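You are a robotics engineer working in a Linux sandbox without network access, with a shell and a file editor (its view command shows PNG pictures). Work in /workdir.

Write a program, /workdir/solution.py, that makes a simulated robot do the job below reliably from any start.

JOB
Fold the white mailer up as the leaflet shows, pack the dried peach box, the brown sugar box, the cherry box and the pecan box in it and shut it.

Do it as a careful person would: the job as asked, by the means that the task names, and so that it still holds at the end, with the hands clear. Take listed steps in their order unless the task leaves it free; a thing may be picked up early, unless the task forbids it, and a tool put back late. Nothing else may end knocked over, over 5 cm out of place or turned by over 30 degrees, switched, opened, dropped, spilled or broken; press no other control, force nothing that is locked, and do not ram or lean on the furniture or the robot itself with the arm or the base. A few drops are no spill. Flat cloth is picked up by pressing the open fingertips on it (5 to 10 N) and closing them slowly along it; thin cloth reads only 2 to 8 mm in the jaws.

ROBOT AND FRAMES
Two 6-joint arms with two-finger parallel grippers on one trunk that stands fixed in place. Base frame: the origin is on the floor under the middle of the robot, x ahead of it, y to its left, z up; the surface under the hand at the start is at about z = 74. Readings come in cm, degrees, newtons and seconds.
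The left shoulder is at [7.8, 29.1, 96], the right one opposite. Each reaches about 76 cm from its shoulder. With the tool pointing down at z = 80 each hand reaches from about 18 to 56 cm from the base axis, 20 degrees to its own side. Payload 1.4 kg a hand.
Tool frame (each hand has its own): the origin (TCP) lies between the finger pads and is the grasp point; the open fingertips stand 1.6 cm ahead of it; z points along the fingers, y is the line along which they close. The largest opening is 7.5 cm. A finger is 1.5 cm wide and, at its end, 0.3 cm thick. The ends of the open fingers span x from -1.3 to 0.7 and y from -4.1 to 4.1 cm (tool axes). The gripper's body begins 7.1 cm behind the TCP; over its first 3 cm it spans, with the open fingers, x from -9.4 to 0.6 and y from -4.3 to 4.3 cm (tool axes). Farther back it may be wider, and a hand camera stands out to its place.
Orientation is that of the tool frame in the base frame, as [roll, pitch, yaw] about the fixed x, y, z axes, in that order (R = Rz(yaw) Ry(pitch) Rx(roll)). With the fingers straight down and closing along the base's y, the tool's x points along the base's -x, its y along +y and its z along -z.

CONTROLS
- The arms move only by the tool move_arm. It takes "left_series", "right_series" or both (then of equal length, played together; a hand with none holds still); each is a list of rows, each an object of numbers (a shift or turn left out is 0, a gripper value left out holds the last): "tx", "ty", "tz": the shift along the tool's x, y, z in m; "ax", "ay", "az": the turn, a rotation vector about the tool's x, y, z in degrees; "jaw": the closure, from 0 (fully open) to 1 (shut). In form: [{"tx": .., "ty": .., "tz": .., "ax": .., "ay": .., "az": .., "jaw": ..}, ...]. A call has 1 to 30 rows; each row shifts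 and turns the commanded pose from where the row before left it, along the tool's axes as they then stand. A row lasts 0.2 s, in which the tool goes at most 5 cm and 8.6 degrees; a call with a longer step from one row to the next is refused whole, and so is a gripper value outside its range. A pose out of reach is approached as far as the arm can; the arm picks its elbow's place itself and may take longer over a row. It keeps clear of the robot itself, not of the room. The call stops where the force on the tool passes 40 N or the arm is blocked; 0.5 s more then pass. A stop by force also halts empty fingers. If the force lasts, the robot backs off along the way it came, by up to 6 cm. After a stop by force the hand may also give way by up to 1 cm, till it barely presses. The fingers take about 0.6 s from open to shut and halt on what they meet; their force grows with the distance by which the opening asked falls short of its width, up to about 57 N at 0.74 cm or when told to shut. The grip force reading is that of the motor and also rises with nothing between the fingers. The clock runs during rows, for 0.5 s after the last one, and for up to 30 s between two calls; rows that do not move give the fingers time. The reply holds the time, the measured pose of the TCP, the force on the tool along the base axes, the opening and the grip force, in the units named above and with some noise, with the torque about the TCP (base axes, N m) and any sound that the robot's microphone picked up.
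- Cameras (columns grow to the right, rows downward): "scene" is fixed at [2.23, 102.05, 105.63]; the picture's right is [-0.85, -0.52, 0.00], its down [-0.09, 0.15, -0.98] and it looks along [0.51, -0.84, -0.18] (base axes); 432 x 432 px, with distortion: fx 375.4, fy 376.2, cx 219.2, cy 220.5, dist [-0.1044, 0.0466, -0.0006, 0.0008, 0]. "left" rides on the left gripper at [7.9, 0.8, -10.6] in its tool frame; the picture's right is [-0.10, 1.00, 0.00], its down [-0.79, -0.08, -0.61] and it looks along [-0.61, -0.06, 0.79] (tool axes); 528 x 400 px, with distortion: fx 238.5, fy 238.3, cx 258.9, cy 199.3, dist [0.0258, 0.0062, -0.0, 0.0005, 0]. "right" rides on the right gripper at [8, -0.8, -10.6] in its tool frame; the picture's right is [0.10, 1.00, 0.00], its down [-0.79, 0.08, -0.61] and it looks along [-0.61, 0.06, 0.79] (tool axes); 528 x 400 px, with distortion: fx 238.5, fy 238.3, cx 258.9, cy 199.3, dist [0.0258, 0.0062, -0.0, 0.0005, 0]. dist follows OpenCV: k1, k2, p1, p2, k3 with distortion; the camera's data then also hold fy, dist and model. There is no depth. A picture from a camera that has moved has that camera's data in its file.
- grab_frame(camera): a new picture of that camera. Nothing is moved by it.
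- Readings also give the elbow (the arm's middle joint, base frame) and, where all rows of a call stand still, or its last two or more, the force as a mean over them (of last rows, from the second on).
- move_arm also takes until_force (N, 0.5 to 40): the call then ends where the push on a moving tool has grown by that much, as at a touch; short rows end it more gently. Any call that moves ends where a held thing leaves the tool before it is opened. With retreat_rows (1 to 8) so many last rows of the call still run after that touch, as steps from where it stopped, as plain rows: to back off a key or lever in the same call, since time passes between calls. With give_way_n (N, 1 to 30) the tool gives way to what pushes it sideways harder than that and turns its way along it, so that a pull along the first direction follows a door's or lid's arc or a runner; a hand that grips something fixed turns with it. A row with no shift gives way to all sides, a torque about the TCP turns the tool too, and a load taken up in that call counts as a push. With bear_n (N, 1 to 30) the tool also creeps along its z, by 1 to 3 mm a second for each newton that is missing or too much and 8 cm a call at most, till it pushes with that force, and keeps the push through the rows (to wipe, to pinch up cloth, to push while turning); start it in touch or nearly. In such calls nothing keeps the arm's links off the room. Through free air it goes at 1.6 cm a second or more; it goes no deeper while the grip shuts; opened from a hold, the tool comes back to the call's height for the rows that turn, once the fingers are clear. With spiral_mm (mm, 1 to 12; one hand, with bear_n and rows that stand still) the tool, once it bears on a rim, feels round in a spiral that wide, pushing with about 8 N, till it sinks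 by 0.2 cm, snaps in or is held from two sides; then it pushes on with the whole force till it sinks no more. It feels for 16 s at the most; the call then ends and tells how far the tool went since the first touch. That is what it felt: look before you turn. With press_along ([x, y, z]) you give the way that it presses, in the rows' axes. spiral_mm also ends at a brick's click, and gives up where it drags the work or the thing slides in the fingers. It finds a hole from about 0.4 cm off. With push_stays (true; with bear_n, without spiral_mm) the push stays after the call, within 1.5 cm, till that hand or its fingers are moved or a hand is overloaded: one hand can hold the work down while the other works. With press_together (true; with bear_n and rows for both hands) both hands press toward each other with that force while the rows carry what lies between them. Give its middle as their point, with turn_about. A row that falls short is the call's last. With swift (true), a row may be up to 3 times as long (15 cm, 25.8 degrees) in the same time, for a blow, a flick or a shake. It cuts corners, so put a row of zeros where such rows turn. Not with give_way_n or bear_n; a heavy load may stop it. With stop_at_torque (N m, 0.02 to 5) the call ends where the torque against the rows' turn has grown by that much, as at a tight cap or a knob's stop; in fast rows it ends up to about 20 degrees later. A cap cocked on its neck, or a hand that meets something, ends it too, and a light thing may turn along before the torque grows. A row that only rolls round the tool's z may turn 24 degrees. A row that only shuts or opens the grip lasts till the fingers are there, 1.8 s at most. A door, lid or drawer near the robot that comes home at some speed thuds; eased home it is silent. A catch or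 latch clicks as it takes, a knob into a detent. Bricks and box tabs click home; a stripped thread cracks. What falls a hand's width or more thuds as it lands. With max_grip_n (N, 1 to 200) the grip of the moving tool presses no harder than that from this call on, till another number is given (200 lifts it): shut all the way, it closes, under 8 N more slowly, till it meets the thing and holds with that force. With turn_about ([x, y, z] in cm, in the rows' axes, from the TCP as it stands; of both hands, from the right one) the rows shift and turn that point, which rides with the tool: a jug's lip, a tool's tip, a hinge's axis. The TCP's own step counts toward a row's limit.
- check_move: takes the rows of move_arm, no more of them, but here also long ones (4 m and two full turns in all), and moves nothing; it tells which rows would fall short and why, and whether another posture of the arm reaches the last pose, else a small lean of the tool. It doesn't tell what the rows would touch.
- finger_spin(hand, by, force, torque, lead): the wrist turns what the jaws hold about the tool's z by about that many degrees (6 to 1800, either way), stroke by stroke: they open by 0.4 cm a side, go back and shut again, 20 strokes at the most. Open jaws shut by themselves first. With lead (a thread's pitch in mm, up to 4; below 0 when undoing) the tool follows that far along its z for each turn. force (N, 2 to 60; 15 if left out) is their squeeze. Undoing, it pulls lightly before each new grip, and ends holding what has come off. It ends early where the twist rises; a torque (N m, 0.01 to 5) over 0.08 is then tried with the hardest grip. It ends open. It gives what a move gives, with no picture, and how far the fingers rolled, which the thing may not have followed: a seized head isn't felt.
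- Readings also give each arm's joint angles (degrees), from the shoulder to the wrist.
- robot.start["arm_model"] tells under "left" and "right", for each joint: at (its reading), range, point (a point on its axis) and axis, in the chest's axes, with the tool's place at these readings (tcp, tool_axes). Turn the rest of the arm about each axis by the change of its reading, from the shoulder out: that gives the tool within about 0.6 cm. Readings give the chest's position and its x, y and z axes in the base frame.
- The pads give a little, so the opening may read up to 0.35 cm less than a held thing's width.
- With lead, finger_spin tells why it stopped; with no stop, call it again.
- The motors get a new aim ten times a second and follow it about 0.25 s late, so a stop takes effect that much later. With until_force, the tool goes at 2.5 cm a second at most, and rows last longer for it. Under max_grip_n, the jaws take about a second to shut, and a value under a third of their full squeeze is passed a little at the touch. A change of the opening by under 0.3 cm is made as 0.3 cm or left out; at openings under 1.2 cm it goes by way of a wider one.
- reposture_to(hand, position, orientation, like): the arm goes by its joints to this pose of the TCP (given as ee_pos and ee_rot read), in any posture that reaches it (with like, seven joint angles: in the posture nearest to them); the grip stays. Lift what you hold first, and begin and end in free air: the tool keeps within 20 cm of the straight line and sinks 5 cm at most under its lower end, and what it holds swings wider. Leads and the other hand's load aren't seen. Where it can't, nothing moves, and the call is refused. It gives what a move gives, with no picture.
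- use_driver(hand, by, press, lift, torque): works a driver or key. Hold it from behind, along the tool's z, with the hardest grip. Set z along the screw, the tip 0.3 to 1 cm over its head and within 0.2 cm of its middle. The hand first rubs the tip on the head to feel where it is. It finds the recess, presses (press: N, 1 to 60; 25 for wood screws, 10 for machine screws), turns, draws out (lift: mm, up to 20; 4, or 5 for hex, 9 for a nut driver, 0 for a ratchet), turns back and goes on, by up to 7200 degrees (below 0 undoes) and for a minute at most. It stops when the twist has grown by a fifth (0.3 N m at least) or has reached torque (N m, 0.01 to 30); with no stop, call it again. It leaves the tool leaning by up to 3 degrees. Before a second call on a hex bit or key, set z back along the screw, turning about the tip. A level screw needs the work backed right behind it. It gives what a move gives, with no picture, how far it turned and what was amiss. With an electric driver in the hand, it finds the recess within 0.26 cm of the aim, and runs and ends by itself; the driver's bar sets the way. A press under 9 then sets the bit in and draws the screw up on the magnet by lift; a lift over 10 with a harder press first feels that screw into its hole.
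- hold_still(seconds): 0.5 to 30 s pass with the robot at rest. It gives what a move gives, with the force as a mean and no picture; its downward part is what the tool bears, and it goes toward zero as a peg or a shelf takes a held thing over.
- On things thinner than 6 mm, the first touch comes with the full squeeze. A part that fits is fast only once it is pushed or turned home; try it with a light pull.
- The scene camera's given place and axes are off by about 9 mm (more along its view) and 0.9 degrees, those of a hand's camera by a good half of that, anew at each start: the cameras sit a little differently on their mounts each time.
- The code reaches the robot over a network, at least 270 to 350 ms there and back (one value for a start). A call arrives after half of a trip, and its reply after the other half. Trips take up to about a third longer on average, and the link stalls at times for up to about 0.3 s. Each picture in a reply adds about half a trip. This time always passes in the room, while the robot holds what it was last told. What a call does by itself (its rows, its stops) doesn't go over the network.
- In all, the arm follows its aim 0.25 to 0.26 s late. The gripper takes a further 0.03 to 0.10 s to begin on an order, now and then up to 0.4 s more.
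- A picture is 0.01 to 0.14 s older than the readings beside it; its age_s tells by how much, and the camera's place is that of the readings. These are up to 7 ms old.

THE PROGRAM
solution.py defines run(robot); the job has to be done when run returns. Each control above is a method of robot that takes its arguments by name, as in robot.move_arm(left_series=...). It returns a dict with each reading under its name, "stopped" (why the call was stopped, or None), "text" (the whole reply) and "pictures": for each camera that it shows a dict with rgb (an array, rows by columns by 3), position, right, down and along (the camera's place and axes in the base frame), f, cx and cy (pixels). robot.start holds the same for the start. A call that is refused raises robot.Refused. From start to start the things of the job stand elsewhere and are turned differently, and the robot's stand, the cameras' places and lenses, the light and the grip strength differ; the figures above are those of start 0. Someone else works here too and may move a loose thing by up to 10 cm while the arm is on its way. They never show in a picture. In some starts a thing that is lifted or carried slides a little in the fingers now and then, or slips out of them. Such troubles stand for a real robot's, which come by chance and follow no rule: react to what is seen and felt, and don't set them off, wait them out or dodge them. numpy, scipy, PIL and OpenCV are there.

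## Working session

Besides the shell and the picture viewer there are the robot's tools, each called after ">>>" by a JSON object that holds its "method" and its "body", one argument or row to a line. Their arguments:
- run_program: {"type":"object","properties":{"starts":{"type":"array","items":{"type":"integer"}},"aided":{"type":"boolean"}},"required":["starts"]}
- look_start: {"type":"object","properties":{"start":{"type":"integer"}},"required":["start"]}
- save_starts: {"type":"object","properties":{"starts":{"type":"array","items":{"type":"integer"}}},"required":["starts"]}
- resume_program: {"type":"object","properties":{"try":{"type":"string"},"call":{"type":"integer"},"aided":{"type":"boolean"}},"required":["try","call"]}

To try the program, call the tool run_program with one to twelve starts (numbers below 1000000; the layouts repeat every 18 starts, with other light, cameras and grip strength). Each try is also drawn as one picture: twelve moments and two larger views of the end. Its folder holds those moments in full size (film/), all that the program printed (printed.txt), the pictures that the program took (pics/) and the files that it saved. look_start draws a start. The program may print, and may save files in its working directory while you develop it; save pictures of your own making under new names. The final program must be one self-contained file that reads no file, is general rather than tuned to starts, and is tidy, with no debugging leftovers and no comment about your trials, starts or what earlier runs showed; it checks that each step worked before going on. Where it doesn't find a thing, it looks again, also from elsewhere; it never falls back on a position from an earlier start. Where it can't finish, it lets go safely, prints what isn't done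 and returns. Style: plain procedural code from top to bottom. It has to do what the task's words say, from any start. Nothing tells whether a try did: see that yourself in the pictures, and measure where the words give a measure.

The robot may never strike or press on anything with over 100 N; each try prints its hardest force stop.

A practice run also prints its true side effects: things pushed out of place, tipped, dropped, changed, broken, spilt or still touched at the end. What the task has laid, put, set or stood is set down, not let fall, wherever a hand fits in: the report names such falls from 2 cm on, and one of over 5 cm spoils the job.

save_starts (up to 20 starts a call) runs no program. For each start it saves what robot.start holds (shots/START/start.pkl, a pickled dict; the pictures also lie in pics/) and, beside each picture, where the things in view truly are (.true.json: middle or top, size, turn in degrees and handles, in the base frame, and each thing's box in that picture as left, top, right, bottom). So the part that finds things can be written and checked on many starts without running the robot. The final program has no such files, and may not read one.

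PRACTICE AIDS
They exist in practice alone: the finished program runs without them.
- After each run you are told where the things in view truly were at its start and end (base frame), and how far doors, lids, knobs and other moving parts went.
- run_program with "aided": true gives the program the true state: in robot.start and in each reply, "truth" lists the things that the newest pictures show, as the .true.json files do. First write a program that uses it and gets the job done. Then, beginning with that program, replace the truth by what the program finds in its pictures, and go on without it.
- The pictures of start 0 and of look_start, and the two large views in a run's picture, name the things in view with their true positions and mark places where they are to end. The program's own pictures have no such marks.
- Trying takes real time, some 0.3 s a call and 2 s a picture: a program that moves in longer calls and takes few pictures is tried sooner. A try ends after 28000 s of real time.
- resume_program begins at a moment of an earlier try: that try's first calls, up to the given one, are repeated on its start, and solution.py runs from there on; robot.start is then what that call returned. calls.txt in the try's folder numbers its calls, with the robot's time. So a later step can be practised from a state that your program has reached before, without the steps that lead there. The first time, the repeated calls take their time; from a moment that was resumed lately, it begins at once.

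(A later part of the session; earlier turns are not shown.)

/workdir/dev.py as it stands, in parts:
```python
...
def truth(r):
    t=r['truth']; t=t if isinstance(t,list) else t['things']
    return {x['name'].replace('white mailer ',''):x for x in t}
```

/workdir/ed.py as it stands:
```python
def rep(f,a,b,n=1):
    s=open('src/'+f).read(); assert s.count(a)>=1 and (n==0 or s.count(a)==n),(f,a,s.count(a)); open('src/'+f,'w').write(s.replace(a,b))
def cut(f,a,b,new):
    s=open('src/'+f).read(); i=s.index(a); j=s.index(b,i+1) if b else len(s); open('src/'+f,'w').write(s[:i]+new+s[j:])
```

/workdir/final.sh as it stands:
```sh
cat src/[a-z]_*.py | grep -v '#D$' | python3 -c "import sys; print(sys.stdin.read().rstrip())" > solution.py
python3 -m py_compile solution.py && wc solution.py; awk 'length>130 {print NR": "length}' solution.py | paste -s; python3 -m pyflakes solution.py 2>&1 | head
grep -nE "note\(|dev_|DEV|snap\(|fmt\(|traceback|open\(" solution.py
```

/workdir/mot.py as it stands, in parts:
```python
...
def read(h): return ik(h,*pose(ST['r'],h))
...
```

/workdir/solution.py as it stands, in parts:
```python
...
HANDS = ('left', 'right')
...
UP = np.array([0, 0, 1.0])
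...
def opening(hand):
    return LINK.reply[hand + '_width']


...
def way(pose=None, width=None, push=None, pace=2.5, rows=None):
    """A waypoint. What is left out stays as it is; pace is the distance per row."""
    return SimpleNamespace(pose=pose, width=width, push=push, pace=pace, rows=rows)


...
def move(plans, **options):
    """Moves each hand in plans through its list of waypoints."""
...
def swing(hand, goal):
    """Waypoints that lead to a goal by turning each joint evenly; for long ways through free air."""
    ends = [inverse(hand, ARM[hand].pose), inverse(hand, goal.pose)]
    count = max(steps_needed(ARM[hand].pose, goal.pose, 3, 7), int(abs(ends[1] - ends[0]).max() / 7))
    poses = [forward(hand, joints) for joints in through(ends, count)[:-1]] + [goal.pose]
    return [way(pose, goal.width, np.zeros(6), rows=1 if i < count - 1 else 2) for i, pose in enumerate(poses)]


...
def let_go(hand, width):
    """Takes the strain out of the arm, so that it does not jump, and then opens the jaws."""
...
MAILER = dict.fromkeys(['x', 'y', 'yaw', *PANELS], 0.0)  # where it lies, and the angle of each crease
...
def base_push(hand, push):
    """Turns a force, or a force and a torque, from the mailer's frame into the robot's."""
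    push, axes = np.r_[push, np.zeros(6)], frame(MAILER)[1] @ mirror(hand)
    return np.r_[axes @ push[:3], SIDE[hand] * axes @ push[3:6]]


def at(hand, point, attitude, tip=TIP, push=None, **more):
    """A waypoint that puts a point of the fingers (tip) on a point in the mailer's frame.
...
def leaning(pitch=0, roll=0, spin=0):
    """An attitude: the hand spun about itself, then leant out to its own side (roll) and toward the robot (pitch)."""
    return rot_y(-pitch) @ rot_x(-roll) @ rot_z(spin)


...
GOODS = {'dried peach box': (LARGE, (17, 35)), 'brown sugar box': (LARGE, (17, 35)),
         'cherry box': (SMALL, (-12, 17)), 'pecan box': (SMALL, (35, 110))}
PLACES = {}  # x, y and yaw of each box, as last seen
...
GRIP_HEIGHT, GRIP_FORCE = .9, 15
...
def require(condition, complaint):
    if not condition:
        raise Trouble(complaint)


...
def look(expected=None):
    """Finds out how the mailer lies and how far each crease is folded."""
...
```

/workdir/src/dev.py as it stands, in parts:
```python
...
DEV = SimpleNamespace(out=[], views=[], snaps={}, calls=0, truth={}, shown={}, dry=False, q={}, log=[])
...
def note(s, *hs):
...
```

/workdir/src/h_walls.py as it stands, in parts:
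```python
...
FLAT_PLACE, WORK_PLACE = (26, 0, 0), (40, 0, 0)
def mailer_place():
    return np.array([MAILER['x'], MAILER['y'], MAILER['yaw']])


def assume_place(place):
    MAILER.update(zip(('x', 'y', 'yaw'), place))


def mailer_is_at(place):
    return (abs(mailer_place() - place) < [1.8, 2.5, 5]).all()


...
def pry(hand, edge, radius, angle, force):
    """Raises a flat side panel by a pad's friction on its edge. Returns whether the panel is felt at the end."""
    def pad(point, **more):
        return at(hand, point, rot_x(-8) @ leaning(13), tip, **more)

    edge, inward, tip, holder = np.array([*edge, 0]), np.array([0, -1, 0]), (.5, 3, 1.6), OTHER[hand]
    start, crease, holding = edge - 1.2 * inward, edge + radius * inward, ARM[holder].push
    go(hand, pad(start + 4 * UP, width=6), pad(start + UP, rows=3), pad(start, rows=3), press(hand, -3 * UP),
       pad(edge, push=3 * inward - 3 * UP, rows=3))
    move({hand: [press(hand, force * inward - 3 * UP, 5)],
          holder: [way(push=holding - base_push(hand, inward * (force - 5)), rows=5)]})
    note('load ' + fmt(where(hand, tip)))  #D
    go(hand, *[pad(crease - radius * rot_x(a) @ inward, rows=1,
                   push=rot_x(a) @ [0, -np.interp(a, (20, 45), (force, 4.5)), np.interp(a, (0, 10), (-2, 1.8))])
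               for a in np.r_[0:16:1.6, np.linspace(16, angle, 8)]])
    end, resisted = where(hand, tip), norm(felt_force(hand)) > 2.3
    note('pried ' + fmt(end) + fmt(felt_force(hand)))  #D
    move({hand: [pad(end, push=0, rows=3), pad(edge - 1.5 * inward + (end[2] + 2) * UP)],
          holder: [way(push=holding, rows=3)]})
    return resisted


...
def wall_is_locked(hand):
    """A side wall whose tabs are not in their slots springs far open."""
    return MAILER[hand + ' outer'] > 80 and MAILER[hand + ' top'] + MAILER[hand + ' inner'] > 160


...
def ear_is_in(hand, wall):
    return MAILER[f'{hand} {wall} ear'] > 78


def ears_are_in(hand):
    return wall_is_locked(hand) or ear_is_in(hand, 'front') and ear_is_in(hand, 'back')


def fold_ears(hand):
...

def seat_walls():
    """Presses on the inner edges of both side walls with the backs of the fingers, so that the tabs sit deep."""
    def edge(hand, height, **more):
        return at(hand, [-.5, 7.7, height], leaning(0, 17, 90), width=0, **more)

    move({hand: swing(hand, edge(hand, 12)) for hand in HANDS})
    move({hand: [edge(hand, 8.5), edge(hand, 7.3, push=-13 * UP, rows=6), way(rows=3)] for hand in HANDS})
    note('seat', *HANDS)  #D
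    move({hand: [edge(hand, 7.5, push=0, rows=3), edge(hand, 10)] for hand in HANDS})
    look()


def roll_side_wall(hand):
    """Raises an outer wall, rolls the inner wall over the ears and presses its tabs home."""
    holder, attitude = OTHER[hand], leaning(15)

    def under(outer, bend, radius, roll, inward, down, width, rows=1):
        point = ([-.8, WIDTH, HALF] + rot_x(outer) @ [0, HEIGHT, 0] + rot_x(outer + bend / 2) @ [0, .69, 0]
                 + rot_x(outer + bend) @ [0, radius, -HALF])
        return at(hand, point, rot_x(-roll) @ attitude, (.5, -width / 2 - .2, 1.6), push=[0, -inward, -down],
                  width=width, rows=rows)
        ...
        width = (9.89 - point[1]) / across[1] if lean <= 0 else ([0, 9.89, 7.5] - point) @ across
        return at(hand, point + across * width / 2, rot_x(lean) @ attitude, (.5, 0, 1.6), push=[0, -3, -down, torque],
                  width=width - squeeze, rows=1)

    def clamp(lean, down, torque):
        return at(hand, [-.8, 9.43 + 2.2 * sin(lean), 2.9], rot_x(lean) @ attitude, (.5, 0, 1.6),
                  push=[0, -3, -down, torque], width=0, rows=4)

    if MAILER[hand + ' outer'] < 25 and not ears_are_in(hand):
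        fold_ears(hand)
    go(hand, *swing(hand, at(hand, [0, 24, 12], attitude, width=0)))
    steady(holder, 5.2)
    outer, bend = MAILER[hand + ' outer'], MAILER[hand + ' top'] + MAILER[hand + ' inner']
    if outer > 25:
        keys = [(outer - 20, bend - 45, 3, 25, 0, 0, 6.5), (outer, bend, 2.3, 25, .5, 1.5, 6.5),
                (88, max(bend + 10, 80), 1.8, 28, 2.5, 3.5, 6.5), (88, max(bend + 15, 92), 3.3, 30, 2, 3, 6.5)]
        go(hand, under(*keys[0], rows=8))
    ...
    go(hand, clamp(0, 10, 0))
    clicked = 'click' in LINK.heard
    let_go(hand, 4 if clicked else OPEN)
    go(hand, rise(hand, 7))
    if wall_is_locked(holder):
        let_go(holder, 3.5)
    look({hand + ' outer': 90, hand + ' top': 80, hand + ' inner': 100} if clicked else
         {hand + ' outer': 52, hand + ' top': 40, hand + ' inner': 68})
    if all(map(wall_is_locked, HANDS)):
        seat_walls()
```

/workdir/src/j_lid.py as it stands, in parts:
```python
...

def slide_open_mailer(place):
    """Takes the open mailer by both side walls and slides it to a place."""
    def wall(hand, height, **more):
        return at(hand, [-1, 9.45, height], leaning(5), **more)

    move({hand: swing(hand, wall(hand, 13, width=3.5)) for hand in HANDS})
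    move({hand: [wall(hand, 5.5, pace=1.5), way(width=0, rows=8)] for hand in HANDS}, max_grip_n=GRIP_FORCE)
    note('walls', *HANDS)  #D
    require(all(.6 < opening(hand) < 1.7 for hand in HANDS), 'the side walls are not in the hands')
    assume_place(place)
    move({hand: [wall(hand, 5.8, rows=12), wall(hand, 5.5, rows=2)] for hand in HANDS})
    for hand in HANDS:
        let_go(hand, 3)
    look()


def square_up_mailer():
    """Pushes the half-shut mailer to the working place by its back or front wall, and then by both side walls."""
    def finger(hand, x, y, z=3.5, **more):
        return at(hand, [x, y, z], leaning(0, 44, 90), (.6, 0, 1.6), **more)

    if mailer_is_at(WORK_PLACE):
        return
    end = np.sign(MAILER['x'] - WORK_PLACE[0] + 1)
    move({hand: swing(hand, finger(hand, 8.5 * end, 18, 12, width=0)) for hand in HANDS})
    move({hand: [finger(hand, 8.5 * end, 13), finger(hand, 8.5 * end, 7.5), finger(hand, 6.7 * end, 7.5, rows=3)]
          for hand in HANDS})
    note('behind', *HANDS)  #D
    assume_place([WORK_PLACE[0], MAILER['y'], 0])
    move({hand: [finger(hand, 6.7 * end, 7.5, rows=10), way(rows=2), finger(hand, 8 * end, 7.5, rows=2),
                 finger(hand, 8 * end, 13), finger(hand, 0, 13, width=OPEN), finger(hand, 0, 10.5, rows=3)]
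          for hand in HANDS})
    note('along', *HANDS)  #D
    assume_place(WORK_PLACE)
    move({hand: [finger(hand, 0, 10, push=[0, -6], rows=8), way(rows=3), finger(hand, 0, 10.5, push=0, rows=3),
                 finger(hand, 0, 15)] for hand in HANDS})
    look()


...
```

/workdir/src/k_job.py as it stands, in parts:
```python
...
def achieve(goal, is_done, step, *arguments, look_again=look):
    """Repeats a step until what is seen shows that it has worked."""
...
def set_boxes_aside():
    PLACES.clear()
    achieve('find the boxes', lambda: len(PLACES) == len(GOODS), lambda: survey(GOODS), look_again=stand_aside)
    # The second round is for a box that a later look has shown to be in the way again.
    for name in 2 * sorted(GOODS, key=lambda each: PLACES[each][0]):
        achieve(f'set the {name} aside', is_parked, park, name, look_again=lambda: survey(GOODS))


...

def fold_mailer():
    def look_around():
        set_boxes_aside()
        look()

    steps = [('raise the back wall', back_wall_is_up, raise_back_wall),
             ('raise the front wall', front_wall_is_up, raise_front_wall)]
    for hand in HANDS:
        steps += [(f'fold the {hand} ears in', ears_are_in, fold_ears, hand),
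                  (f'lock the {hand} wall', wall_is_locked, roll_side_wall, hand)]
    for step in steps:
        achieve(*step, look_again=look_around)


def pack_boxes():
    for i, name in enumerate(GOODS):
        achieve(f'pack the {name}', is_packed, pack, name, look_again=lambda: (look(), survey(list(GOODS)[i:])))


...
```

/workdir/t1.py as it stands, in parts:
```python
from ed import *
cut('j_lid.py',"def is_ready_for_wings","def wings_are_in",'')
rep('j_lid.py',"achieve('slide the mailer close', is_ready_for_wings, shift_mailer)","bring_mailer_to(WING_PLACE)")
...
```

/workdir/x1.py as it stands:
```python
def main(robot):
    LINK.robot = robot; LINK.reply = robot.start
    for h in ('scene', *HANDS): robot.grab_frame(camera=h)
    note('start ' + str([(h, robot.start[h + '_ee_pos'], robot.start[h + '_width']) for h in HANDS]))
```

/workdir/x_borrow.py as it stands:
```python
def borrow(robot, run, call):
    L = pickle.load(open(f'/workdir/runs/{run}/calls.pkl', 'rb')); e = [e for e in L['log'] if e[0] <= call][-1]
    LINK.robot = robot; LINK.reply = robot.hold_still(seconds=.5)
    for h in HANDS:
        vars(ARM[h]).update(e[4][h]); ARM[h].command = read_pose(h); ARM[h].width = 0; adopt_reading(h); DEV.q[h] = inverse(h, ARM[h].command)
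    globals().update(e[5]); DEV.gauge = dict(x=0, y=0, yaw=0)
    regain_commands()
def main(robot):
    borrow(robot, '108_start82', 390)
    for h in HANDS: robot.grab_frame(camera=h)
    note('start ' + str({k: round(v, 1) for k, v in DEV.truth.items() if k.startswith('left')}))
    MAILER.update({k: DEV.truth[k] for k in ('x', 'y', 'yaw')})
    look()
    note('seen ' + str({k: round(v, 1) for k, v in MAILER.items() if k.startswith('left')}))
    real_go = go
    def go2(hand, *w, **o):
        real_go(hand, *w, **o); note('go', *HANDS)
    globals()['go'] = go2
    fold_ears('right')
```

```bash
cd /workdir && export OMP_NUM_THREADS=1 && python3 - <<'E'
from ed import *
rep('h_walls.py',"holding - base_push(hand, inward * (force - 5))","holding - base_push(hand, (force - 4.5) * inward + 4 * UP)")
rep('h_walls.py','''def mailer_is_at(place):
    return (abs(mailer_place() - place) < [1.8, 2.5, 5]).all()''','''def mailer_is_at(place, slack=1):
    return (abs(mailer_place() - place) / slack < [1.8, 2.5, 5]).all()''')
cut('j_lid.py','def slide_open_mailer','def square_up_mailer','')
cut('h_walls.py','def seat_walls','def roll_side_wall','''def slide_open_mailer(place):
    """Takes the open mailer by its locked side walls and slides it to a place."""
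    def wall(hand, height, **more):
        return at(hand, [-1, 9.45, height], leaning(5), **more)

    hands = [*filter(wall_is_locked, HANDS)]
    require(hands, 'no side wall is locked')
    move({hand: swing(hand, wall(hand, 13, width=3.5)) for hand in hands})
    move({hand: [wall(hand, 5.5, pace=1.5), way(width=0, rows=8)] for hand in hands}, max_grip_n=GRIP_FORCE)
    note('walls', *hands)  #D
    require(all(.6 < opening(hand) < 1.7 for hand in hands), 'a side wall is not in its hand')
    assume_place(place)
    move({hand: [wall(hand, 5.8, rows=12), wall(hand, 5.5, rows=2)] for hand in hands})
    for hand in hands:
        let_go(hand, 3)
    look()


def seat_walls():
    """Presses on the inner edges of the locked walls with the backs of the fingers, so that the tabs sit deep."""
    def edge(hand, height, **more):
        return at(hand, [-.5, 7.7, height], leaning(0, 17, 90), width=0, **more)

    hands = [*filter(wall_is_locked, HANDS)]
    move({hand: swing(hand, edge(hand, 12)) for hand in hands})
    move({hand: [edge(hand, 8.5), edge(hand, 7.3, push=-13 * UP, rows=6), way(rows=3)] for hand in hands})
    note('seat', *hands)  #D
    move({hand: [edge(hand, 7.5, push=0, rows=3), edge(hand, 10)] for hand in hands})
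    look()


''')
rep('h_walls.py','''    if all(map(wall_is_locked, HANDS)):
        seat_walls()''','''    if wall_is_locked(hand):
        seat_walls()''')
rep('h_walls.py','''def ears_are_in(hand):
    return wall_is_locked(hand) or ear_is_in(hand, 'front') and ear_is_in(hand, 'back')''','''def ears_are_in(hand):
    """A side wall that has been raised keeps its ears in."""
    return MAILER[hand + ' outer'] > 25 or ear_is_in(hand, 'front') and ear_is_in(hand, 'back')''')
rep('h_walls.py',"    if MAILER[hand + ' outer'] < 25 and not ears_are_in(hand):","    if not ears_are_in(hand):")
cut('k_job.py','def fold_mailer','def pack_boxes','''def fold_mailer():
    def insist(*step):
        achieve(*step, look_again=lambda: (set_boxes_aside(), look()))

    def secure_left_wall():
        insist('lock the left wall', wall_is_locked, roll_side_wall, 'left')
        insist('slide the mailer back', lambda place: mailer_is_at(place, 2), slide_open_mailer, WORK_PLACE)

    insist('raise the back wall', back_wall_is_up, raise_back_wall)
    insist('raise the front wall', front_wall_is_up, raise_front_wall)
    insist('fold the left ears in', ears_are_in, fold_ears, 'left')
    # The left wall is the handle for the work on the right, so it is made sure of before each try there.
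    insist('fold the right ears in', ears_are_in, lambda hand: (secure_left_wall(), fold_ears(hand)), 'right')
    insist('lock the right wall', wall_is_locked, lambda hand: (secure_left_wall(), roll_side_wall(hand)), 'right')
    secure_left_wall()


''')
E
sh mk.sh x0.py | grep -v FAR
cp x_borrow.py x1.py; python3 - <<'E'
s=open('x1.py').read(); s=s[:s.index('    real_go')]+'''    MAILER.update({'front': 86, 'back': 86})
    for n in GOODS: PLACES[n] = np.array(DEV.truth[n])[[0, 1, 3]] if n in DEV.truth else PLACES[n]
    seat_walls()
    fold_mailer()
'''
open('x1.py','w').write(s)
E
cat src/[a-z]_*.py src/dev.py x1.py > solution.py && python3 -m py_compile solution.py
```

```text
The mailer is folded, packed and shut.
SLAB make_room:1806>set_boxes_aside:1801>park:984>set_down:952>carry:946 4.0 right 1
SLAB make_room:1806>set_boxes_aside:1801>park:984>set_down:953 3.0 right 6
END real 10 cpu 10 1004
```

>>> {"method": "resume_program", "body": {
  "try": "107_start82",
  "call": 467,
  "aided": true
}}

```text
start 82: the program ran to its end; ended at 1005 s after 176 calls; force stops 0; side effects: none; picture: runs/112_start82/film.png
truly, at the start (base frame, cm): white mailer middle [31.8, 10.4, 74.1], turned -90.0 degrees; dried peach box middle [43.3, 41.5, 75.2], turned -77.0 degrees; white mailer inside top [32.2, 10.4, 74.3], turned -90.0 degrees; brown sugar box middle [41.1, -27.2, 75.2], turned 154.0 degrees; cherry box middle [52.4, 31.4, 75.0], turned 131.0 degrees; pecan box middle [45.3, -17.7, 75.0], turned -161.0 degrees; white mailer right wall top middle [31.9, -7.1, 74.1], turned to 0.0 degrees (shut 90.0, open 0.0); white mailer right outer wall middle [31.8, -3.1, 74.1], turned to -0.0 degrees (shut 90.0, open 0.0); white mailer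 right front ear middle [22.2, -1.9, 74.1], turned to -0.0 degrees (shut 90.0, open 0.0); white mailer right inner wall middle [31.9, -11.0, 74.1], turned to 0.0 degrees (shut 90.0, open 0.0); white mailer right back ear middle [41.5, -1.8, 74.1], turned to 0.0 degrees (shut 90.0, open 0.0); white mailer front wall middle [22.0, 10.4, 74.1], turned to 0.0 degrees (shut 90.0, open 0.0); white mailer back wall middle [41.6, 10.4, 74.1], turned to -0.0 degrees (shut 90.0, open 0.0); white mailer right lid wing middle [51.3, -1.0, 74.1], turned to 0.0 degrees (shut 90.0, open 0.0); white mailer left inner wall middle [31.7, 31.8, 74.1], turned to 0.0 degrees (shut 90.0, open 0.0); white mailer left front ear middle [22.1, 22.6, 74.1], turned to -0.0 degrees (shut 90.0, open 0.0)
truly, at the end (base frame, cm): white mailer middle [40.2, 2.1, 74.1], turned -88.0 degrees; dried peach box middle [43.3, 41.5, 75.2], turned -77.0 degrees; white mailer inside top [40.6, 2.1, 74.3], turned -88.0 degrees; brown sugar box middle [46.8, -38.8, 75.2], turned -178.0 degrees; cherry box middle [33.3, 48.0, 75.0], turned -179.0 degrees; pecan box middle [34.6, -39.0, 75.0], turned -180.0 degrees; white mailer left lid wing middle [49.9, 13.7, 86.1], turned to 21.7 degrees (shut 90.0, open 0.0); white mailer left wall top middle [39.9, 11.6, 81.4], turned to 93.1 degrees (shut 90.0, open 0.0); white mailer right lid wing middle [51.4, -8.9, 85.4], turned to 1.3 degrees (shut 90.0, open 0.0); white mailer right wall top middle [40.6, -7.4, 81.4], turned to 93.5 degrees (shut 90.0, open 0.0); white mailer left outer wall middle [39.9, 11.9, 77.8], turned to 89.6 degrees (shut 90.0, open 0.0); white mailer right outer wall middle [40.6, -7.8, 77.8], turned to 89.6 degrees (shut 90.0, open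 0.0); white mailer left inner wall middle [39.9, 11.2, 77.8], turned to 86.3 degrees (shut 90.0, open 0.0); white mailer right inner wall middle [40.6, -7.0, 77.8], turned to 85.9 degrees (shut 90.0, open 0.0); white mailer left back ear middle [43.3, 11.7, 77.7], turned to 89.6 degrees (shut 90.0, open 0.0); white mailer left front ear middle [36.5, 11.5, 77.7], turned to 89.6 degrees (shut 90.0, open 0.0)
truly, parts that move: white mailer right wall top turns from 90 (shut) to 0 (open) degrees: 0 at the start, 0 to 99.7 on the way, 93.5 at the end; white mailer right outer wall turns from 90 (shut) to 0 (open) degrees: -0 at the start, -0.4 to 90.4 on the way, 89.6 at the end; white mailer right front ear turns from 90 (shut) to 0 (open) degrees: -0 at the start, -40.6 to 165.4 on the way, 89.6 at the end; white mailer right inner wall turns from 90 (shut) to 0 (open) degrees: 0 at the start, 0 to 110.6 on the way, 85.9 at the end; white mailer right back ear turns from 90 (shut) to 0 (open) degrees: 0 at the start, -45.2 to 151.9 on the way, 89.6 at the end; white mailer front wall turns from 90 (shut) to 0 (open) degrees: 0 at the start, 0 to 89.7 on the way, 89.7 at the end; white mailer back wall turns from 90 (shut) to 0 (open) degrees: -0 at the start, -0 to 89.8 on the way, 89.8 at the end; white mailer right lid wing turns from 90 (shut) to 0 (open) degrees: 0 at the start, 0 to 4.4 on the way, 1.3 at the end
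```

```bash
cd /workdir && cp old/solution_107.py solution.py; cut -c1-200 runs/112_start82/o.txt | tail -n +4
```

```text
19 seat F=87 B=87 lt=94 lI=85 M(38.9 -11.0 0.0 2.9) l(-2.0 8.2 7.5) e(-1.5 0.5 0.3) F(1 -1 -14) heard: click, click
31 == seat_walls 
35 walls l(-1.0 9.7 5.1) e(-0.0 0.2 -0.4) F(-0 0 2) w0.94 
49 == slide_open_mailer M(39.9 0.5 0.0 0.0) 
53 clamp l(-1.3 9.6 4.1) e(-0.2 0.1 -0.2) F(-0 1 -11) w0.86 
59 pinch B=90 rbe=151 rW=4 M(40.2 0.8 0.2 1.7) r(5.9 6.4 2.6) e(0.2 1.1 -0.5) F(1 -5 -1) w1.82 
72 pinch F=90 rfe=165 rbe=88 M(40.3 1.1 0.0 1.7) r(-5.3 5.7 3.0) e(0.4 0.2 0.1) F(-1 -2 -1) w1.61 
88 == fold_ears L=-50 rfe=88 rW=1 
92 clamp lI=89 l(-1.0 9.6 4.4) e(0.1 0.1 0.1) F(-0 1 -10) w0.86 
96 load (-0.3 24.8 -0.1) 
98 pried (-0.2 21.4 6.5)(0.0 3.1 -1.0) rt=42 rI=16 
102 under rt=20 rI=3 M(40.2 1.4 0.1 1.7) r(0.3 23.5 1.3) e(-0.2 0.3 0.0) F(1 -1 -0) 
120 up rO=90 rt=83 rI=10 r(-1.2 8.4 5.2) e(-0.8 0.2 -0.5) F(0 -1 -1) w7.49 
128 STOP left rt=99 rI=60 M(40.1 1.8 0.1 1.1) 
130 STOP left rt=84 rI=78 M(40.2 2.1 0.1 1.7) 
132 roll163 r(-0.8 8.0 2.6) e(-0.4 -1.2 -0.6) F(1 -1 -0) w3.79 
134 STOP left rt=74 rI=97 
138 roll180 rt=69 rI=110 r(-0.6 8.9 2.9) e(-0.3 -1.1 -0.3) F(0 0 -0) w2.14 
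142 click rt=80 rI=100 r(-0.7 8.6 2.6) e(-0.3 -1.2 -0.4) F(0 2 -2) w1.34 heard: click, click
160 == roll_side_wall lt=91 
164 seat lt=94 rt=94 rI=86 l(-1.3 8.1 7.5) e(-0.8 0.4 0.2) F(1 -1 -14) r(-1.7 8.1 7.1) e(-1.1 0.4 -0.2) F(1 -0 -12) 
176 == seat_walls 
END real 451 cpu 13
```

```bash
cd /workdir && grep -l "Stopped" runs/{9[0-9],10[0-9]}_*/printed.txt 2>/dev/null | while read f; do echo "$f: $(grep -c . $f) $(head -2 $f | cut -c1-110 | paste -s) $(tail -1 $f | cut -c1-70)"; done; echo; cat runs/{9[0-9],10[0-9]}_*/printed.txt | grep -c "box is not in the hand"; ls -d runs/{9[0-9],10[0-9]}_* | wc -l
```

```text
runs/100_start40/printed.txt: 6 While trying to slide the mailer: the pictures show that it has not worked	While trying to slide the mailer: the pictures show that it has not worked Stopped: failed to slide the mailer. Not done: shut the mailer.
runs/100_start41/printed.txt: 6 While trying to slide the mailer: the pictures show that it has not worked	While trying to slide the mailer: the pictures show that it has not worked Stopped: failed to slide the mailer. Not done: shut the mailer.
runs/100_start42/printed.txt: 6 While trying to slide the mailer: the pictures show that it has not worked	While trying to slide the mailer: the pictures show that it has not worked Stopped: failed to slide the mailer. Not done: shut the mailer.
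runs/100_start43/printed.txt: 6 While trying to slide the mailer: the pictures show that it has not worked	While trying to slide the mailer: the pictures show that it has not worked Stopped: failed to slide the mailer. Not done: shut the mailer.
runs/100_start44/printed.txt: 6 While trying to slide the mailer: the pictures show that it has not worked	While trying to slide the mailer: the pictures show that it has not worked Stopped: failed to slide the mailer. Not done: shut the mailer.
runs/100_start45/printed.txt: 7 While trying to set the cherry box aside: the cherry box is not where it was	While trying to slide the mailer: the pictures show that it has not worked Stopped: failed to slide the mailer. Not done: shut the mailer.
runs/100_start46/printed.txt: 6 While trying to slide the mailer: the pictures show that it has not worked	While trying to slide the mailer: the pictures show that it has not worked Stopped: failed to slide the mailer. Not done: shut the mailer.
runs/100_start47/printed.txt: 6 While trying to slide the mailer: the pictures show that it has not worked	While trying to slide the mailer: the pictures show that it has not worked Stopped: failed to slide the mailer. Not done: shut the mailer.
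runs/100_start48/printed.txt: 6 While trying to slide the mailer: the pictures show that it has not worked	While trying to slide the mailer: the pictures show that it has not worked Stopped: failed to slide the mailer. Not done: shut the mailer.
runs/100_start49/printed.txt: 6 While trying to slide the mailer: the pictures show that it has not worked	While trying to slide the mailer: the pictures show that it has not worked Stopped: failed to slide the mailer. Not done: shut the mailer.
runs/100_start50/printed.txt: 6 While trying to slide the mailer: the pictures show that it has not worked	While trying to slide the mailer: the pictures show that it has not worked Stopped: failed to slide the mailer. Not done: shut the mailer.
runs/100_start51/printed.txt: 7 While trying to set the cherry box aside: the cherry box is not in the hand	While trying to slide the mailer: the pictures show that it has not worked Stopped: failed to slide the mailer. Not done: shut the mailer.
runs/102_start61/printed.txt: 2 While trying to pack the pecan box: the pecan box is not in the hand	Stopped: the pecan box is not to be seen. Not done: pack the boxes, shut the mailer. Stopped: the pecan box is not to be seen. Not done: pack the boxes, sh
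runs/104_start59/printed.txt: 10 While trying to set the cherry box aside: the cherry box is not in the hand	While trying to set the cherry box aside: the cherry box is not in the hand Stopped: failed to lock the right wall. Not done: fold the mailer, pac
runs/107_start82/printed.txt: 8 While trying to lock the left wall: the pictures show that it has not worked	While trying to fold the right ears in: the pictures show that it has not worked Stopped: failed to lock the right wall. Not done: fold the mailer, pac

17
66cat: 'runs/9[0-9]_*/printed.txt': No such file or directory
ls: cannot access 'runs/9[0-9]_*': No such file or directory
```

```bash
cd /workdir && sh final.sh; md5sum solution.py; cp solution.py old/solution_113.py; rm -rf old/src_113; cp -r src old/src_113
```

```text
 1810 11314 87163 solution.py

python3.13: No module named pyflakes
7c0560c44842d526c74b2596cb47ac8f  solution.py
```

>>> {"method": "run_program", "body": {
  "starts": [87,88,89,90,91,92,93,94,95,96,97,100]
}}

```text
start 87: the program ran to its end; ended at 1350 s after 900 calls; force stops 0; side effects: none; picture: runs/113_start87/film.png
truly, at the start (base frame, cm): white mailer middle [27.2, 4.2, 74.1], turned -75.0 degrees; dried peach box middle [43.4, 36.2, 75.2], turned 34.0 degrees; white mailer inside top [27.6, 4.3, 74.3], turned -75.0 degrees; brown sugar box middle [64.0, -14.3, 75.2], turned 101.0 degrees; cherry box middle [53.9, 28.2, 75.0], turned 144.0 degrees; pecan box middle [45.7, -24.2, 75.0], turned -177.0 degrees; white mailer left inner wall middle [21.5, 24.9, 74.1], turned to 0.0 degrees (shut 90.0, open 0.0); white mailer right inner wall middle [32.9, -16.4, 74.1], turned to 0.0 degrees (shut 90.0, open 0.0); white mailer left wall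 top middle [22.6, 21.1, 74.1], turned to 0.0 degrees (shut 90.0, open 0.0); white mailer left outer wall middle [23.6, 17.2, 74.1], turned to 0.0 degrees (shut 90.0, open 0.0); white mailer left back ear middle [33.3, 18.6, 74.1], turned to 0.0 degrees (shut 90.0, open 0.0); white mailer right wall top middle [31.9, -12.6, 74.1], turned to 0.0 degrees (shut 90.0, open 0.0); white mailer left lid wing middle [42.9, 20.4, 74.1], turned to 0.0 degrees (shut 90.0, open 0.0); white mailer left front ear middle [14.7, 13.5, 74.1], turned to -0.0 degrees (shut 90.0, open 0.0); white mailer right outer wall middle [30.8, -8.8, 74.1], turned to -0.0 degrees (shut 90.0, open 0.0)
truly, at the end (base frame, cm): white mailer left wall top middle [39.8, 9.5, 81.4], turned to 92.0 degrees (shut 90.0, open 0.0); white mailer right wall top middle [39.6, -9.6, 81.4], turned to 93.1 degrees (shut 90.0, open 0.0); white mailer left lid wing middle [39.9, 8.7, 78.5], turned to 89.2 degrees (shut 90.0, open 0.0); white mailer right lid wing middle [39.7, -8.8, 78.5], turned to 89.2 degrees (shut 90.0, open 0.0); white mailer left outer wall middle [39.8, 9.8, 77.8], turned to 89.6 degrees (shut 90.0, open 0.0); white mailer left inner wall middle [39.8, 9.1, 77.8], turned to 87.4 degrees (shut 90.0, open 0.0); white mailer right outer wall middle [39.6, -9.9, 77.8], turned to 89.6 degrees (shut 90.0, open 0.0); white mailer right inner wall middle [39.6, -9.2, 77.8], turned to 86.3 degrees (shut 90.0, open 0.0); white mailer lid middle [39.7, 0.0, 81.2], turned to 91.5 degrees (shut 90.0, open 0.0); white mailer back wall middle [45.8, -0.1, 77.8], turned to 90.7 degrees (shut 90.0, open 0.0); white mailer front wall middle [33.5, 0.0, 77.8], turned to 89.6 degrees (shut 90.0, open 0.0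); mailer leaflet middle [70.5, 38.4, 87.3], turned -89.0 degrees
truly, parts that move: white mailer left inner wall turns from 90 (shut) to 0 (open) degrees: 0 at the start, 0 to 111.1 on the way, 87.4 at the end; white mailer right inner wall turns from 90 (shut) to 0 (open) degrees: 0 at the start, 0 to 112.4 on the way, 86.3 at the end; white mailer left wall top turns from 90 (shut) to 0 (open) degrees: 0 at the start, 0 to 98 on the way, 92 at the end; white mailer left outer wall turns from 90 (shut) to 0 (open) degrees: 0 at the start, 0 to 90.8 on the way, 89.6 at the end; white mailer left back ear turns from 90 (shut) to 0 (open) degrees: 0 at the start, -78.9 to 164.1 on the way, 89.6 at the end; white mailer right wall top turns from 90 (shut) to 0 (open) degrees: 0 at the start, 0 to 99.7 on the way, 93.1 at the end; white mailer left lid wing turns from 90 (shut) to 0 (open) degrees: 0 at the start, 0 to 90.7 on the way, 89.2 at the end; white mailer left front ear turns from 90 (shut) to 0 (open) degrees: -0 at the start, -76.5 to 164.9 on the way, 89.6 at the end
The mailer is folded, packed and shut.

start 88: the program ran to its end; ended at 1271 s after 860 calls; force stops 0; side effects: none; picture: runs/113_start88/film.png
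truly, at the start (base frame, cm): white mailer middle [35.7, 11.7, 74.1], turned -88.0 degrees; dried peach box middle [43.8, 44.9, 75.2], turned -49.0 degrees; white mailer inside top [36.1, 11.7, 74.3], turned -88.0 degrees; brown sugar box middle [55.9, -19.5, 75.2], turned 166.0 degrees; cherry box middle [53.7, 34.7, 75.0], turned -99.0 degrees; pecan box middle [44.4, -20.4, 75.0], turned -107.0 degrees; white mailer right front ear middle [26.5, -1.0, 74.1], turned to -0.0 degrees (shut 90.0, open 0.0); white mailer right outer wall middle [36.2, -1.8, 74.1], turned to -0.0 degrees (shut 90.0, open 0.0); white mailer right wall top middle [36.4, -5.8, 74.1], turned to 0.0 degrees (shut 90.0, open 0.0); white mailer right inner wall middle [36.6, -9.7, 74.1], turned to 0.0 degrees (shut 90.0, open 0.0); white mailer front wall middle [25.9, 11.3, 74.1], turned to 0.0 degrees (shut 90.0, open 0.0); white mailer right back ear middle [45.9, -0.2, 74.1], turned to 0.0 degrees (shut 90.0, open 0.0); white mailer left front ear middle [25.5, 23.5, 74.1], turned to -0.0 degrees (shut 90.0, open 0.0); white mailer left outer wall middle [35.1, 25.2, 74.1], turned to 0.0 degrees (shut 90.0, open 0.0); white mailer left wall top middle [34.9, 29.2, 74.1], turned to 0.0 degrees (shut 90.0, open 0.0); white mailer back wall middle [45.5, 12.1, 74.1], turned to -0.0 degrees (shut 90.0, open 0.0)
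truly, at the end (base frame, cm): white mailer left wall top middle [39.5, 9.6, 81.4], turned to 92.1 degrees (shut 90.0, open 0.0); white mailer right wall top middle [39.6, -9.4, 81.4], turned to 93.1 degrees (shut 90.0, open 0.0); white mailer left lid wing middle [39.6, 8.9, 78.5], turned to 89.2 degrees (shut 90.0, open 0.0); white mailer left outer wall middle [39.5, 10.0, 77.8], turned to 89.6 degrees (shut 90.0, open 0.0); white mailer right lid wing middle [39.8, -8.6, 78.5], turned to 89.2 degrees (shut 90.0, open 0.0); white mailer left inner wall middle [39.5, 9.3, 77.8], turned to 87.4 degrees (shut 90.0, open 0.0); white mailer right outer wall middle [39.6, -9.7, 77.8], turned to 89.6 degrees (shut 90.0, open 0.0); white mailer right inner wall middle [39.6, -9.0, 77.8], turned to 86.3 degrees (shut 90.0, open 0.0); white mailer lid middle [39.6, 0.1, 81.2], turned to 91.5 degrees (shut 90.0, open 0.0); white mailer back wall middle [45.7, 0.2, 77.8], turned to 90.7 degrees (shut 90.0, open 0.0); white mailer front wall middle [33.4, 0.1, 77.8], turned to 89.6 degrees (shut 90.0, open 0.0)
truly, parts that move: white mailer right front ear turns from 90 (shut) to 0 (open) degrees: -0 at the start, -76.7 to 166 on the way, 89.6 at the end; white mailer right outer wall turns from 90 (shut) to 0 (open) degrees: -0 at the start, -0.5 to 90.4 on the way, 89.6 at the end; white mailer right wall top turns from 90 (shut) to 0 (open) degrees: 0 at the start, 0 to 99.7 on the way, 93.1 at the end; white mailer right inner wall turns from 90 (shut) to 0 (open) degrees: 0 at the start, 0 to 107.9 on the way, 86.3 at the end; white mailer front wall turns from 90 (shut) to 0 (open) degrees: 0 at the start, 0 to 160.9 on the way, 89.6 at the end; white mailer right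 back ear turns from 90 (shut) to 0 (open) degrees: 0 at the start, -78.9 to 154.9 on the way, 89.6 at the end; white mailer left front ear turns from 90 (shut) to 0 (open) degrees: -0 at the start, -76.7 to 164.4 on the way, 89.6 at the end; white mailer left outer wall turns from 90 (shut) to 0 (open) degrees: 0 at the start, 0 to 90.8 on the way, 89.6 at the end
The mailer is folded, packed and shut.

start 89: the program ran to its end; ended at 1211 s after 827 calls; force stops 0; side effects: none; picture: runs/113_start89/film.png
truly, at the start (base frame, cm): white mailer middle [33.7, 5.8, 74.1], turned -90.0 degrees; dried peach box middle [43.2, 41.7, 75.2], turned 36.0 degrees; white mailer inside top [34.1, 5.8, 74.3], turned -90.0 degrees; brown sugar box middle [45.3, -39.0, 75.2], turned 104.0 degrees; cherry box middle [51.1, 27.8, 75.0], turned -132.0 degrees; pecan box middle [61.4, -20.5, 75.0], turned 58.0 degrees; white mailer left outer wall middle [33.8, 19.3, 74.1], turned to 0.0 degrees (shut 90.0, open 0.0); white mailer left wall top middle [33.8, 23.3, 74.1], turned to 0.0 degrees (shut 90.0, open 0.0); white mailer left inner wall middle [33.8, 27.2, 74.1], turned to 0.0 degrees (shut 90.0, open 0.0); white mailer left back ear middle [43.5, 18.0, 74.1], turned to 0.0 degrees (shut 90.0, open 0.0); white mailer left front ear middle [24.1, 18.1, 74.1], turned to -0.0 degrees (shut 90.0, open 0.0); white mailer back wall middle [43.6, 5.7, 74.1], turned to -0.0 degrees (shut 90.0, open 0.0); white mailer front wall middle [24.0, 5.8, 74.1], turned to 0.0 degrees (shut 90.0, open 0.0); white mailer left lid wing middle [53.2, 17.1, 74.1], turned to 0.0 degrees (shut 90.0, open 0.0); white mailer lid middle [53.2, 5.7, 74.1], turned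 to -0.0 degrees (shut 90.0, open 0.0); white mailer right outer wall middle [33.7, -7.7, 74.1], turned to -0.0 degrees (shut 90.0, open 0.0)
truly, at the end (base frame, cm): white mailer left wall top middle [39.7, 9.3, 81.4], turned to 92.1 degrees (shut 90.0, open 0.0); white mailer right wall top middle [38.3, -9.7, 81.4], turned to 93.1 degrees (shut 90.0, open 0.0); white mailer left lid wing middle [39.8, 8.5, 78.5], turned to 89.2 degrees (shut 90.0, open 0.0); white mailer left outer wall middle [39.8, 9.6, 77.8], turned to 89.6 degrees (shut 90.0, open 0.0); white mailer right lid wing middle [38.5, -9.0, 78.5], turned to 89.2 degrees (shut 90.0, open 0.0); white mailer left inner wall middle [39.7, 8.9, 77.8], turned to 87.3 degrees (shut 90.0, open 0.0); white mailer right outer wall middle [38.3, -10.1, 77.8], turned to 89.6 degrees (shut 90.0, open 0.0); white mailer right inner wall middle [38.3, -9.4, 77.8], turned to 86.3 degrees (shut 90.0, open 0.0); white mailer lid middle [39.1, -0.2, 81.2], turned to 91.5 degrees (shut 90.0, open 0.0); white mailer back wall middle [45.1, -0.7, 77.8], turned to 90.7 degrees (shut 90.0, open 0.0); white mailer front wall middle [32.9, 0.2, 77.8], turned to 89.6 degrees (shut 90.0, open 0.0); mailer leaflet middle [71.0, 35.3, 87.3], turned -89.0 degrees
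truly, parts that move: white mailer left outer wall turns from 90 (shut) to 0 (open) degrees: 0 at the start, -0.3 to 90.6 on the way, 89.6 at the end; white mailer left wall top turns from 90 (shut) to 0 (open) degrees: 0 at the start, 0 to 98.4 on the way, 92.1 at the end; white mailer left inner wall turns from 90 (shut) to 0 (open) degrees: 0 at the start, 0 to 107 on the way, 87.3 at the end; white mailer left back ear turns from 90 (shut) to 0 (open) degrees: 0 at the start, -78.9 to 164.3 on the way, 89.6 at the end; white mailer left front ear turns from 90 (shut) to 0 (open) degrees: -0 at the start, -76.1 to 165.7 on the way, 89.6 at the end; white mailer back wall turns from 90 (shut) to 0 (open) degrees: -0 at the start, -0 to 162.1 on the way, 90.7 at the end; white mailer front wall turns from 90 (shut) to 0 (open) degrees: 0 at the start, 0 to 160.7 on the way, 89.6 at the end; white mailer left lid wing turns from 90 (shut) to 0 (open) degrees: 0 at the start, 0 to 89.2 on the way, 89.2 at the end
The mailer is folded, packed and shut.

start 90: the program ran to its end; ended at 1165 s after 854 calls; force stops 0; side effects: none; picture: runs/113_start90/film.png
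truly, at the start (base frame, cm): white mailer middle [32.7, 3.9, 74.1], turned -121.0 degrees; dried peach box middle [41.7, 36.2, 75.2], turned 7.0 degrees; white mailer inside top [33.0, 3.7, 74.3], turned -121.0 degrees; brown sugar box middle [65.2, -26.3, 75.2], turned 140.0 degrees; cherry box middle [58.5, 17.9, 75.0], turned 167.0 degrees; pecan box middle [48.6, -32.9, 75.0], turned 155.0 degrees; white mailer right back ear middle [34.7, -11.6, 74.1], turned to 0.0 degrees (shut 90.0, open 0.0); white mailer right lid wing middle [43.5, -15.9, 74.1], turned to 0.0 degrees (shut 90.0, open 0.0); white mailer left front ear middle [30.7, 19.4, 74.1], turned to -0.0 degrees (shut 90.0, open 0.0); white mailer right wall top middle [23.7, -11.1, 74.1], turned to 0.0 degrees (shut 90.0, open 0.0); white mailer right inner wall middle [21.7, -14.5, 74.1], turned to 0.0 degrees (shut 90.0, open 0.0); white mailer right outer wall middle [25.7, -7.7, 74.1], turned to -0.0 degrees (shut 90.0, open 0.0); white mailer front wall middle [24.3, 8.9, 74.1], turned to 0.0 degrees (shut 90.0, open 0.0); white mailer left outer wall middle [39.6, 15.4, 74.1], turned to 0.0 degrees (shut 90.0, open 0.0); white mailer left wall top middle [41.6, 18.9, 74.1], turned to 0.0 degrees (shut 90.0, open 0.0); white mailer back wall middle [41.1, -1.2, 74.1], turned to -0.0 degrees (shut 90.0, open 0.0)
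truly, at the end (base frame, cm): white mailer middle [39.9, 0.3, 74.1], turned -92.0 degrees; dried peach box middle [40.5, 3.9, 75.5], turned -3.0 degrees; brown sugar box middle [40.6, -3.3, 75.5], turned 179.0 degrees; cherry box middle [40.3, 3.8, 77.7], turned 177.0 degrees; pecan box middle [40.0, -3.0, 77.7], turned 178.0 degrees; white mailer left lid wing middle [50.5, 11.2, 86.1], turned to 21.5 degrees (shut 90.0, open 0.0); white mailer right lid wing middle [50.3, -11.5, 85.4], turned to 1.3 degrees (shut 90.0, open 0.0); white mailer left wall top middle [40.2, 9.8, 81.4], turned to 93.1 degrees (shut 90.0, open 0.0); white mailer right wall top middle [39.6, -9.2, 81.4], turned to 93.2 degrees (shut 90.0, open 0.0); white mailer left outer wall middle [40.3, 10.2, 77.8], turned to 89.6 degrees (shut 90.0, open 0.0); white mailer right outer wall middle [39.6, -9.5, 77.8], turned to 89.6 degrees (shut 90.0, open 0.0); white mailer left inner wall middle [40.2, 9.4, 77.8], turned to 86.3 degrees (shut 90.0, open 0.0); white mailer right inner wall middle [39.6, -8.8, 77.8], turned to 86.2 degrees (shut 90.0, open 0.0); white mailer left front ear middle [36.9, 9.9, 77.7], turned to 89.6 degrees (shut 90.0, open 0.0); white mailer right front ear middle [36.2, -9.1, 77.7], turned to 89.6 degrees (shut 90.0, open 0.0); white mailer left back ear middle [43.7, 9.7, 77.7], turned to 89.6 degrees (shut 90.0, open 0.0)
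truly, parts that move: white mailer right back ear turns from 90 (shut) to 0 (open) degrees: 0 at the start, -78.9 to 151.5 on the way, 89.5 at the end; white mailer right lid wing turns from 90 (shut) to 0 (open) degrees: 0 at the start, 0 to 4.4 on the way, 1.3 at the end; white mailer left front ear turns from 90 (shut) to 0 (open) degrees: -0 at the start, -76.7 to 164.8 on the way, 89.6 at the end; white mailer right wall top turns from 90 (shut) to 0 (open) degrees: 0 at the start, 0 to 99.8 on the way, 93.2 at the end; white mailer right inner wall turns from 90 (shut) to 0 (open) degrees: 0 at the start, 0 to 110.3 on the way, 86.2 at the end; white mailer right outer wall turns from 90 (shut) to 0 (open) degrees: -0 at the start, -0.4 to 90.4 on the way, 89.6 at the end; white mailer front wall turns from 90 (shut) to 0 (open) degrees: 0 at the start, 0 to 161 on the way, 89.7 at the end; white mailer left outer wall turns from 90 (shut) to 0 (open) degrees: 0 at the start, 0 to 90.5 on the way, 89.6 at the end
While trying to slide the mailer close: no side wall is locked
While trying to slide the mailer close: no side wall is locked
While trying to slide the mailer close: no side wall is locked
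While trying to slide the mailer close: no side wall is locked
While trying to slide the mailer close: no side wall is locked
Stopped: failed to slide the mailer close. Not done: shut the mailer.

start 91: the program ran to its end; ended at 1176 s after 878 calls; force stops 0; side effects: none; picture: runs/113_start91/film.png
truly, at the start (base frame, cm): white mailer middle [33.1, -0.4, 74.1], turned -111.0 degrees; dried peach box middle [51.2, 32.6, 75.2], turned -70.0 degrees; white mailer inside top [33.5, -0.5, 74.3], turned -111.0 degrees; brown sugar box middle [29.3, -29.9, 75.2], turned 107.0 degrees; cherry box middle [31.5, 33.0, 75.0], turned -136.0 degrees; pecan box middle [46.8, -31.1, 75.0], turned 48.0 degrees; white mailer right outer wall middle [28.3, -13.0, 74.1], turned to -0.0 degrees (shut 90.0, open 0.0); white mailer left front ear middle [28.5, 14.5, 74.1], turned to -0.0 degrees (shut 90.0, open 0.0); white mailer right wall top middle [26.9, -16.7, 74.1], turned to 0.0 degrees (shut 90.0, open 0.0); white mailer left outer wall middle [38.0, 12.2, 74.1], turned to 0.0 degrees (shut 90.0, open 0.0); white mailer right back ear middle [37.8, -15.3, 74.1], turned to 0.0 degrees (shut 90.0, open 0.0); white mailer right inner wall middle [25.5, -20.4, 74.1], turned to 0.0 degrees (shut 90.0, open 0.0); white mailer left wall top middle [39.4, 16.0, 74.1], turned to 0.0 degrees (shut 90.0, open 0.0); white mailer front wall middle [24.0, 3.1, 74.1], turned to 0.0 degrees (shut 90.0, open 0.0); white mailer right front ear middle [19.7, -8.4, 74.1], turned to -0.0 degrees (shut 90.0, open 0.0); white mailer left inner wall middle [40.8, 19.6, 74.1], turned to 0.0 degrees (shut 90.0, open 0.0)
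truly, at the end (base frame, cm): white mailer middle [40.5, 0.2, 74.1], turned -91.0 degrees; dried peach box middle [41.1, 3.6, 75.5], turned -1.0 degrees; brown sugar box middle [41.3, -3.3, 75.5], turned 179.0 degrees; cherry box middle [40.6, 3.6, 77.7], turned 178.0 degrees; pecan box middle [41.0, -3.2, 77.7], turned -1.0 degrees; white mailer left lid wing middle [50.9, 11.2, 86.1], turned to 23.0 degrees (shut 90.0, open 0.0); white mailer right lid wing middle [51.0, -11.5, 85.4], turned to 1.2 degrees (shut 90.0, open 0.0); white mailer right wall top middle [40.3, -9.3, 81.4], turned to 93.3 degrees (shut 90.0, open 0.0); white mailer left wall top middle [40.7, 9.7, 81.4], turned to 93.1 degrees (shut 90.0, open 0.0); white mailer right outer wall middle [40.3, -9.7, 77.8], turned to 89.6 degrees (shut 90.0, open 0.0); white mailer left outer wall middle [40.7, 10.0, 77.8], turned to 89.6 degrees (shut 90.0, open 0.0); white mailer right inner wall middle [40.3, -8.9, 77.8], turned to 86.2 degrees (shut 90.0, open 0.0); white mailer left inner wall middle [40.7, 9.3, 77.8], turned to 86.3 degrees (shut 90.0, open 0.0); white mailer right front ear middle [36.9, -9.2, 77.7], turned to 89.6 degrees (shut 90.0, open 0.0); white mailer right back ear middle [43.7, -9.4, 77.7], turned to 89.6 degrees (shut 90.0, open 0.0); white mailer left front ear middle [37.4, 9.8, 77.7], turned to 89.6 degrees (shut 90.0, open 0.0)
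truly, parts that move: white mailer right outer wall turns from 90 (shut) to 0 (open) degrees: -0 at the start, -0.6 to 90.6 on the way, 89.6 at the end; white mailer left front ear turns from 90 (shut) to 0 (open) degrees: -0 at the start, -76.4 to 162.4 on the way, 89.6 at the end; white mailer right wall top turns from 90 (shut) to 0 (open) degrees: 0 at the start, 0 to 98.9 on the way, 93.3 at the end; white mailer left outer wall turns from 90 (shut) to 0 (open) degrees: 0 at the start, 0 to 90.7 on the way, 89.6 at the end; white mailer right back ear turns from 90 (shut) to 0 (open) degrees: 0 at the start, -78.9 to 156.8 on the way, 89.6 at the end; white mailer right inner wall turns from 90 (shut) to 0 (open) degrees: 0 at the start, 0 to 110.5 on the way, 86.2 at the end; white mailer left wall top turns from 90 (shut) to 0 (open) degrees: 0 at the start, 0 to 98.5 on the way, 93.1 at the end; white mailer front wall turns from 90 (shut) to 0 (open) degrees: 0 at the start, 0 to 160.8 on the way, 90.1 at the end
While trying to slide the mailer close: no side wall is locked
While trying to slide the mailer close: no side wall is locked
While trying to slide the mailer close: no side wall is locked
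While trying to slide the mailer close: no side wall is locked
While trying to slide the mailer close: no side wall is locked
Stopped: failed to slide the mailer close. Not done: shut the mailer.

start 92: the program ran to its end; ended at 1275 s after 896 calls; force stops 0; side effects: none; picture: runs/113_start92/film.png
truly, at the start (base frame, cm): white mailer middle [39.0, 1.5, 74.1], turned -98.0 degrees; dried peach box middle [56.1, 38.4, 75.2], turned -106.0 degrees; white mailer inside top [39.4, 1.5, 74.3], turned -98.0 degrees; brown sugar box middle [49.1, -33.2, 75.2], turned 78.0 degrees; cherry box middle [35.1, 34.0, 75.0], turned 117.0 degrees; pecan box middle [29.1, -28.4, 75.0], turned 1.0 degrees; white mailer left front ear middle [31.1, 15.0, 74.1], turned to -0.0 degrees (shut 90.0, open 0.0); white mailer left wall top middle [41.4, 18.8, 74.1], turned to 0.0 degrees (shut 90.0, open 0.0); white mailer left outer wall middle [40.9, 14.9, 74.1], turned to 0.0 degrees (shut 90.0, open 0.0); white mailer left inner wall middle [41.9, 22.7, 74.1], turned to 0.0 degrees (shut 90.0, open 0.0); white mailer left back ear middle [50.3, 12.4, 74.1], turned to 0.0 degrees (shut 90.0, open 0.0); white mailer front wall middle [29.4, 2.8, 74.1], turned to 0.0 degrees (shut 90.0, open 0.0); white mailer right front ear middle [27.8, -9.3, 74.1], turned to -0.0 degrees (shut 90.0, open 0.0); white mailer right outer wall middle [37.2, -11.9, 74.1], turned to -0.0 degrees (shut 90.0, open 0.0); white mailer right wall top middle [36.7, -15.8, 74.1], turned to 0.0 degrees (shut 90.0, open 0.0); white mailer back wall middle [48.8, 0.2, 74.1], turned to -0.0 degrees (shut 90.0, open 0.0)
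truly, at the end (base frame, cm): white mailer left wall top middle [40.2, 9.3, 81.4], turned to 93.1 degrees (shut 90.0, open 0.0); white mailer right wall top middle [39.9, -9.7, 81.4], turned to 92.0 degrees (shut 90.0, open 0.0); white mailer left lid wing middle [40.3, 8.5, 78.5], turned to 89.2 degrees (shut 90.0, open 0.0); white mailer left outer wall middle [40.2, 9.6, 77.8], turned to 89.6 degrees (shut 90.0, open 0.0); white mailer right lid wing middle [40.1, -9.0, 78.5], turned to 89.2 degrees (shut 90.0, open 0.0); white mailer left inner wall middle [40.2, 8.9, 77.8], turned to 86.3 degrees (shut 90.0, open 0.0); white mailer right outer wall middle [39.9, -10.1, 77.8], turned to 89.6 degrees (shut 90.0, open 0.0); white mailer right inner wall middle [39.9, -9.4, 77.8], turned to 87.4 degrees (shut 90.0, open 0.0); white mailer lid middle [40.1, -0.2, 81.2], turned to 91.5 degrees (shut 90.0, open 0.0); white mailer back wall middle [46.1, -0.3, 77.8], turned to 90.7 degrees (shut 90.0, open 0.0); white mailer front wall middle [33.8, -0.1, 77.8], turned to 89.6 degrees (shut 90.0, open 0.0); mailer leaflet middle [73.3, 32.4, 87.3], turned -88.0 degrees
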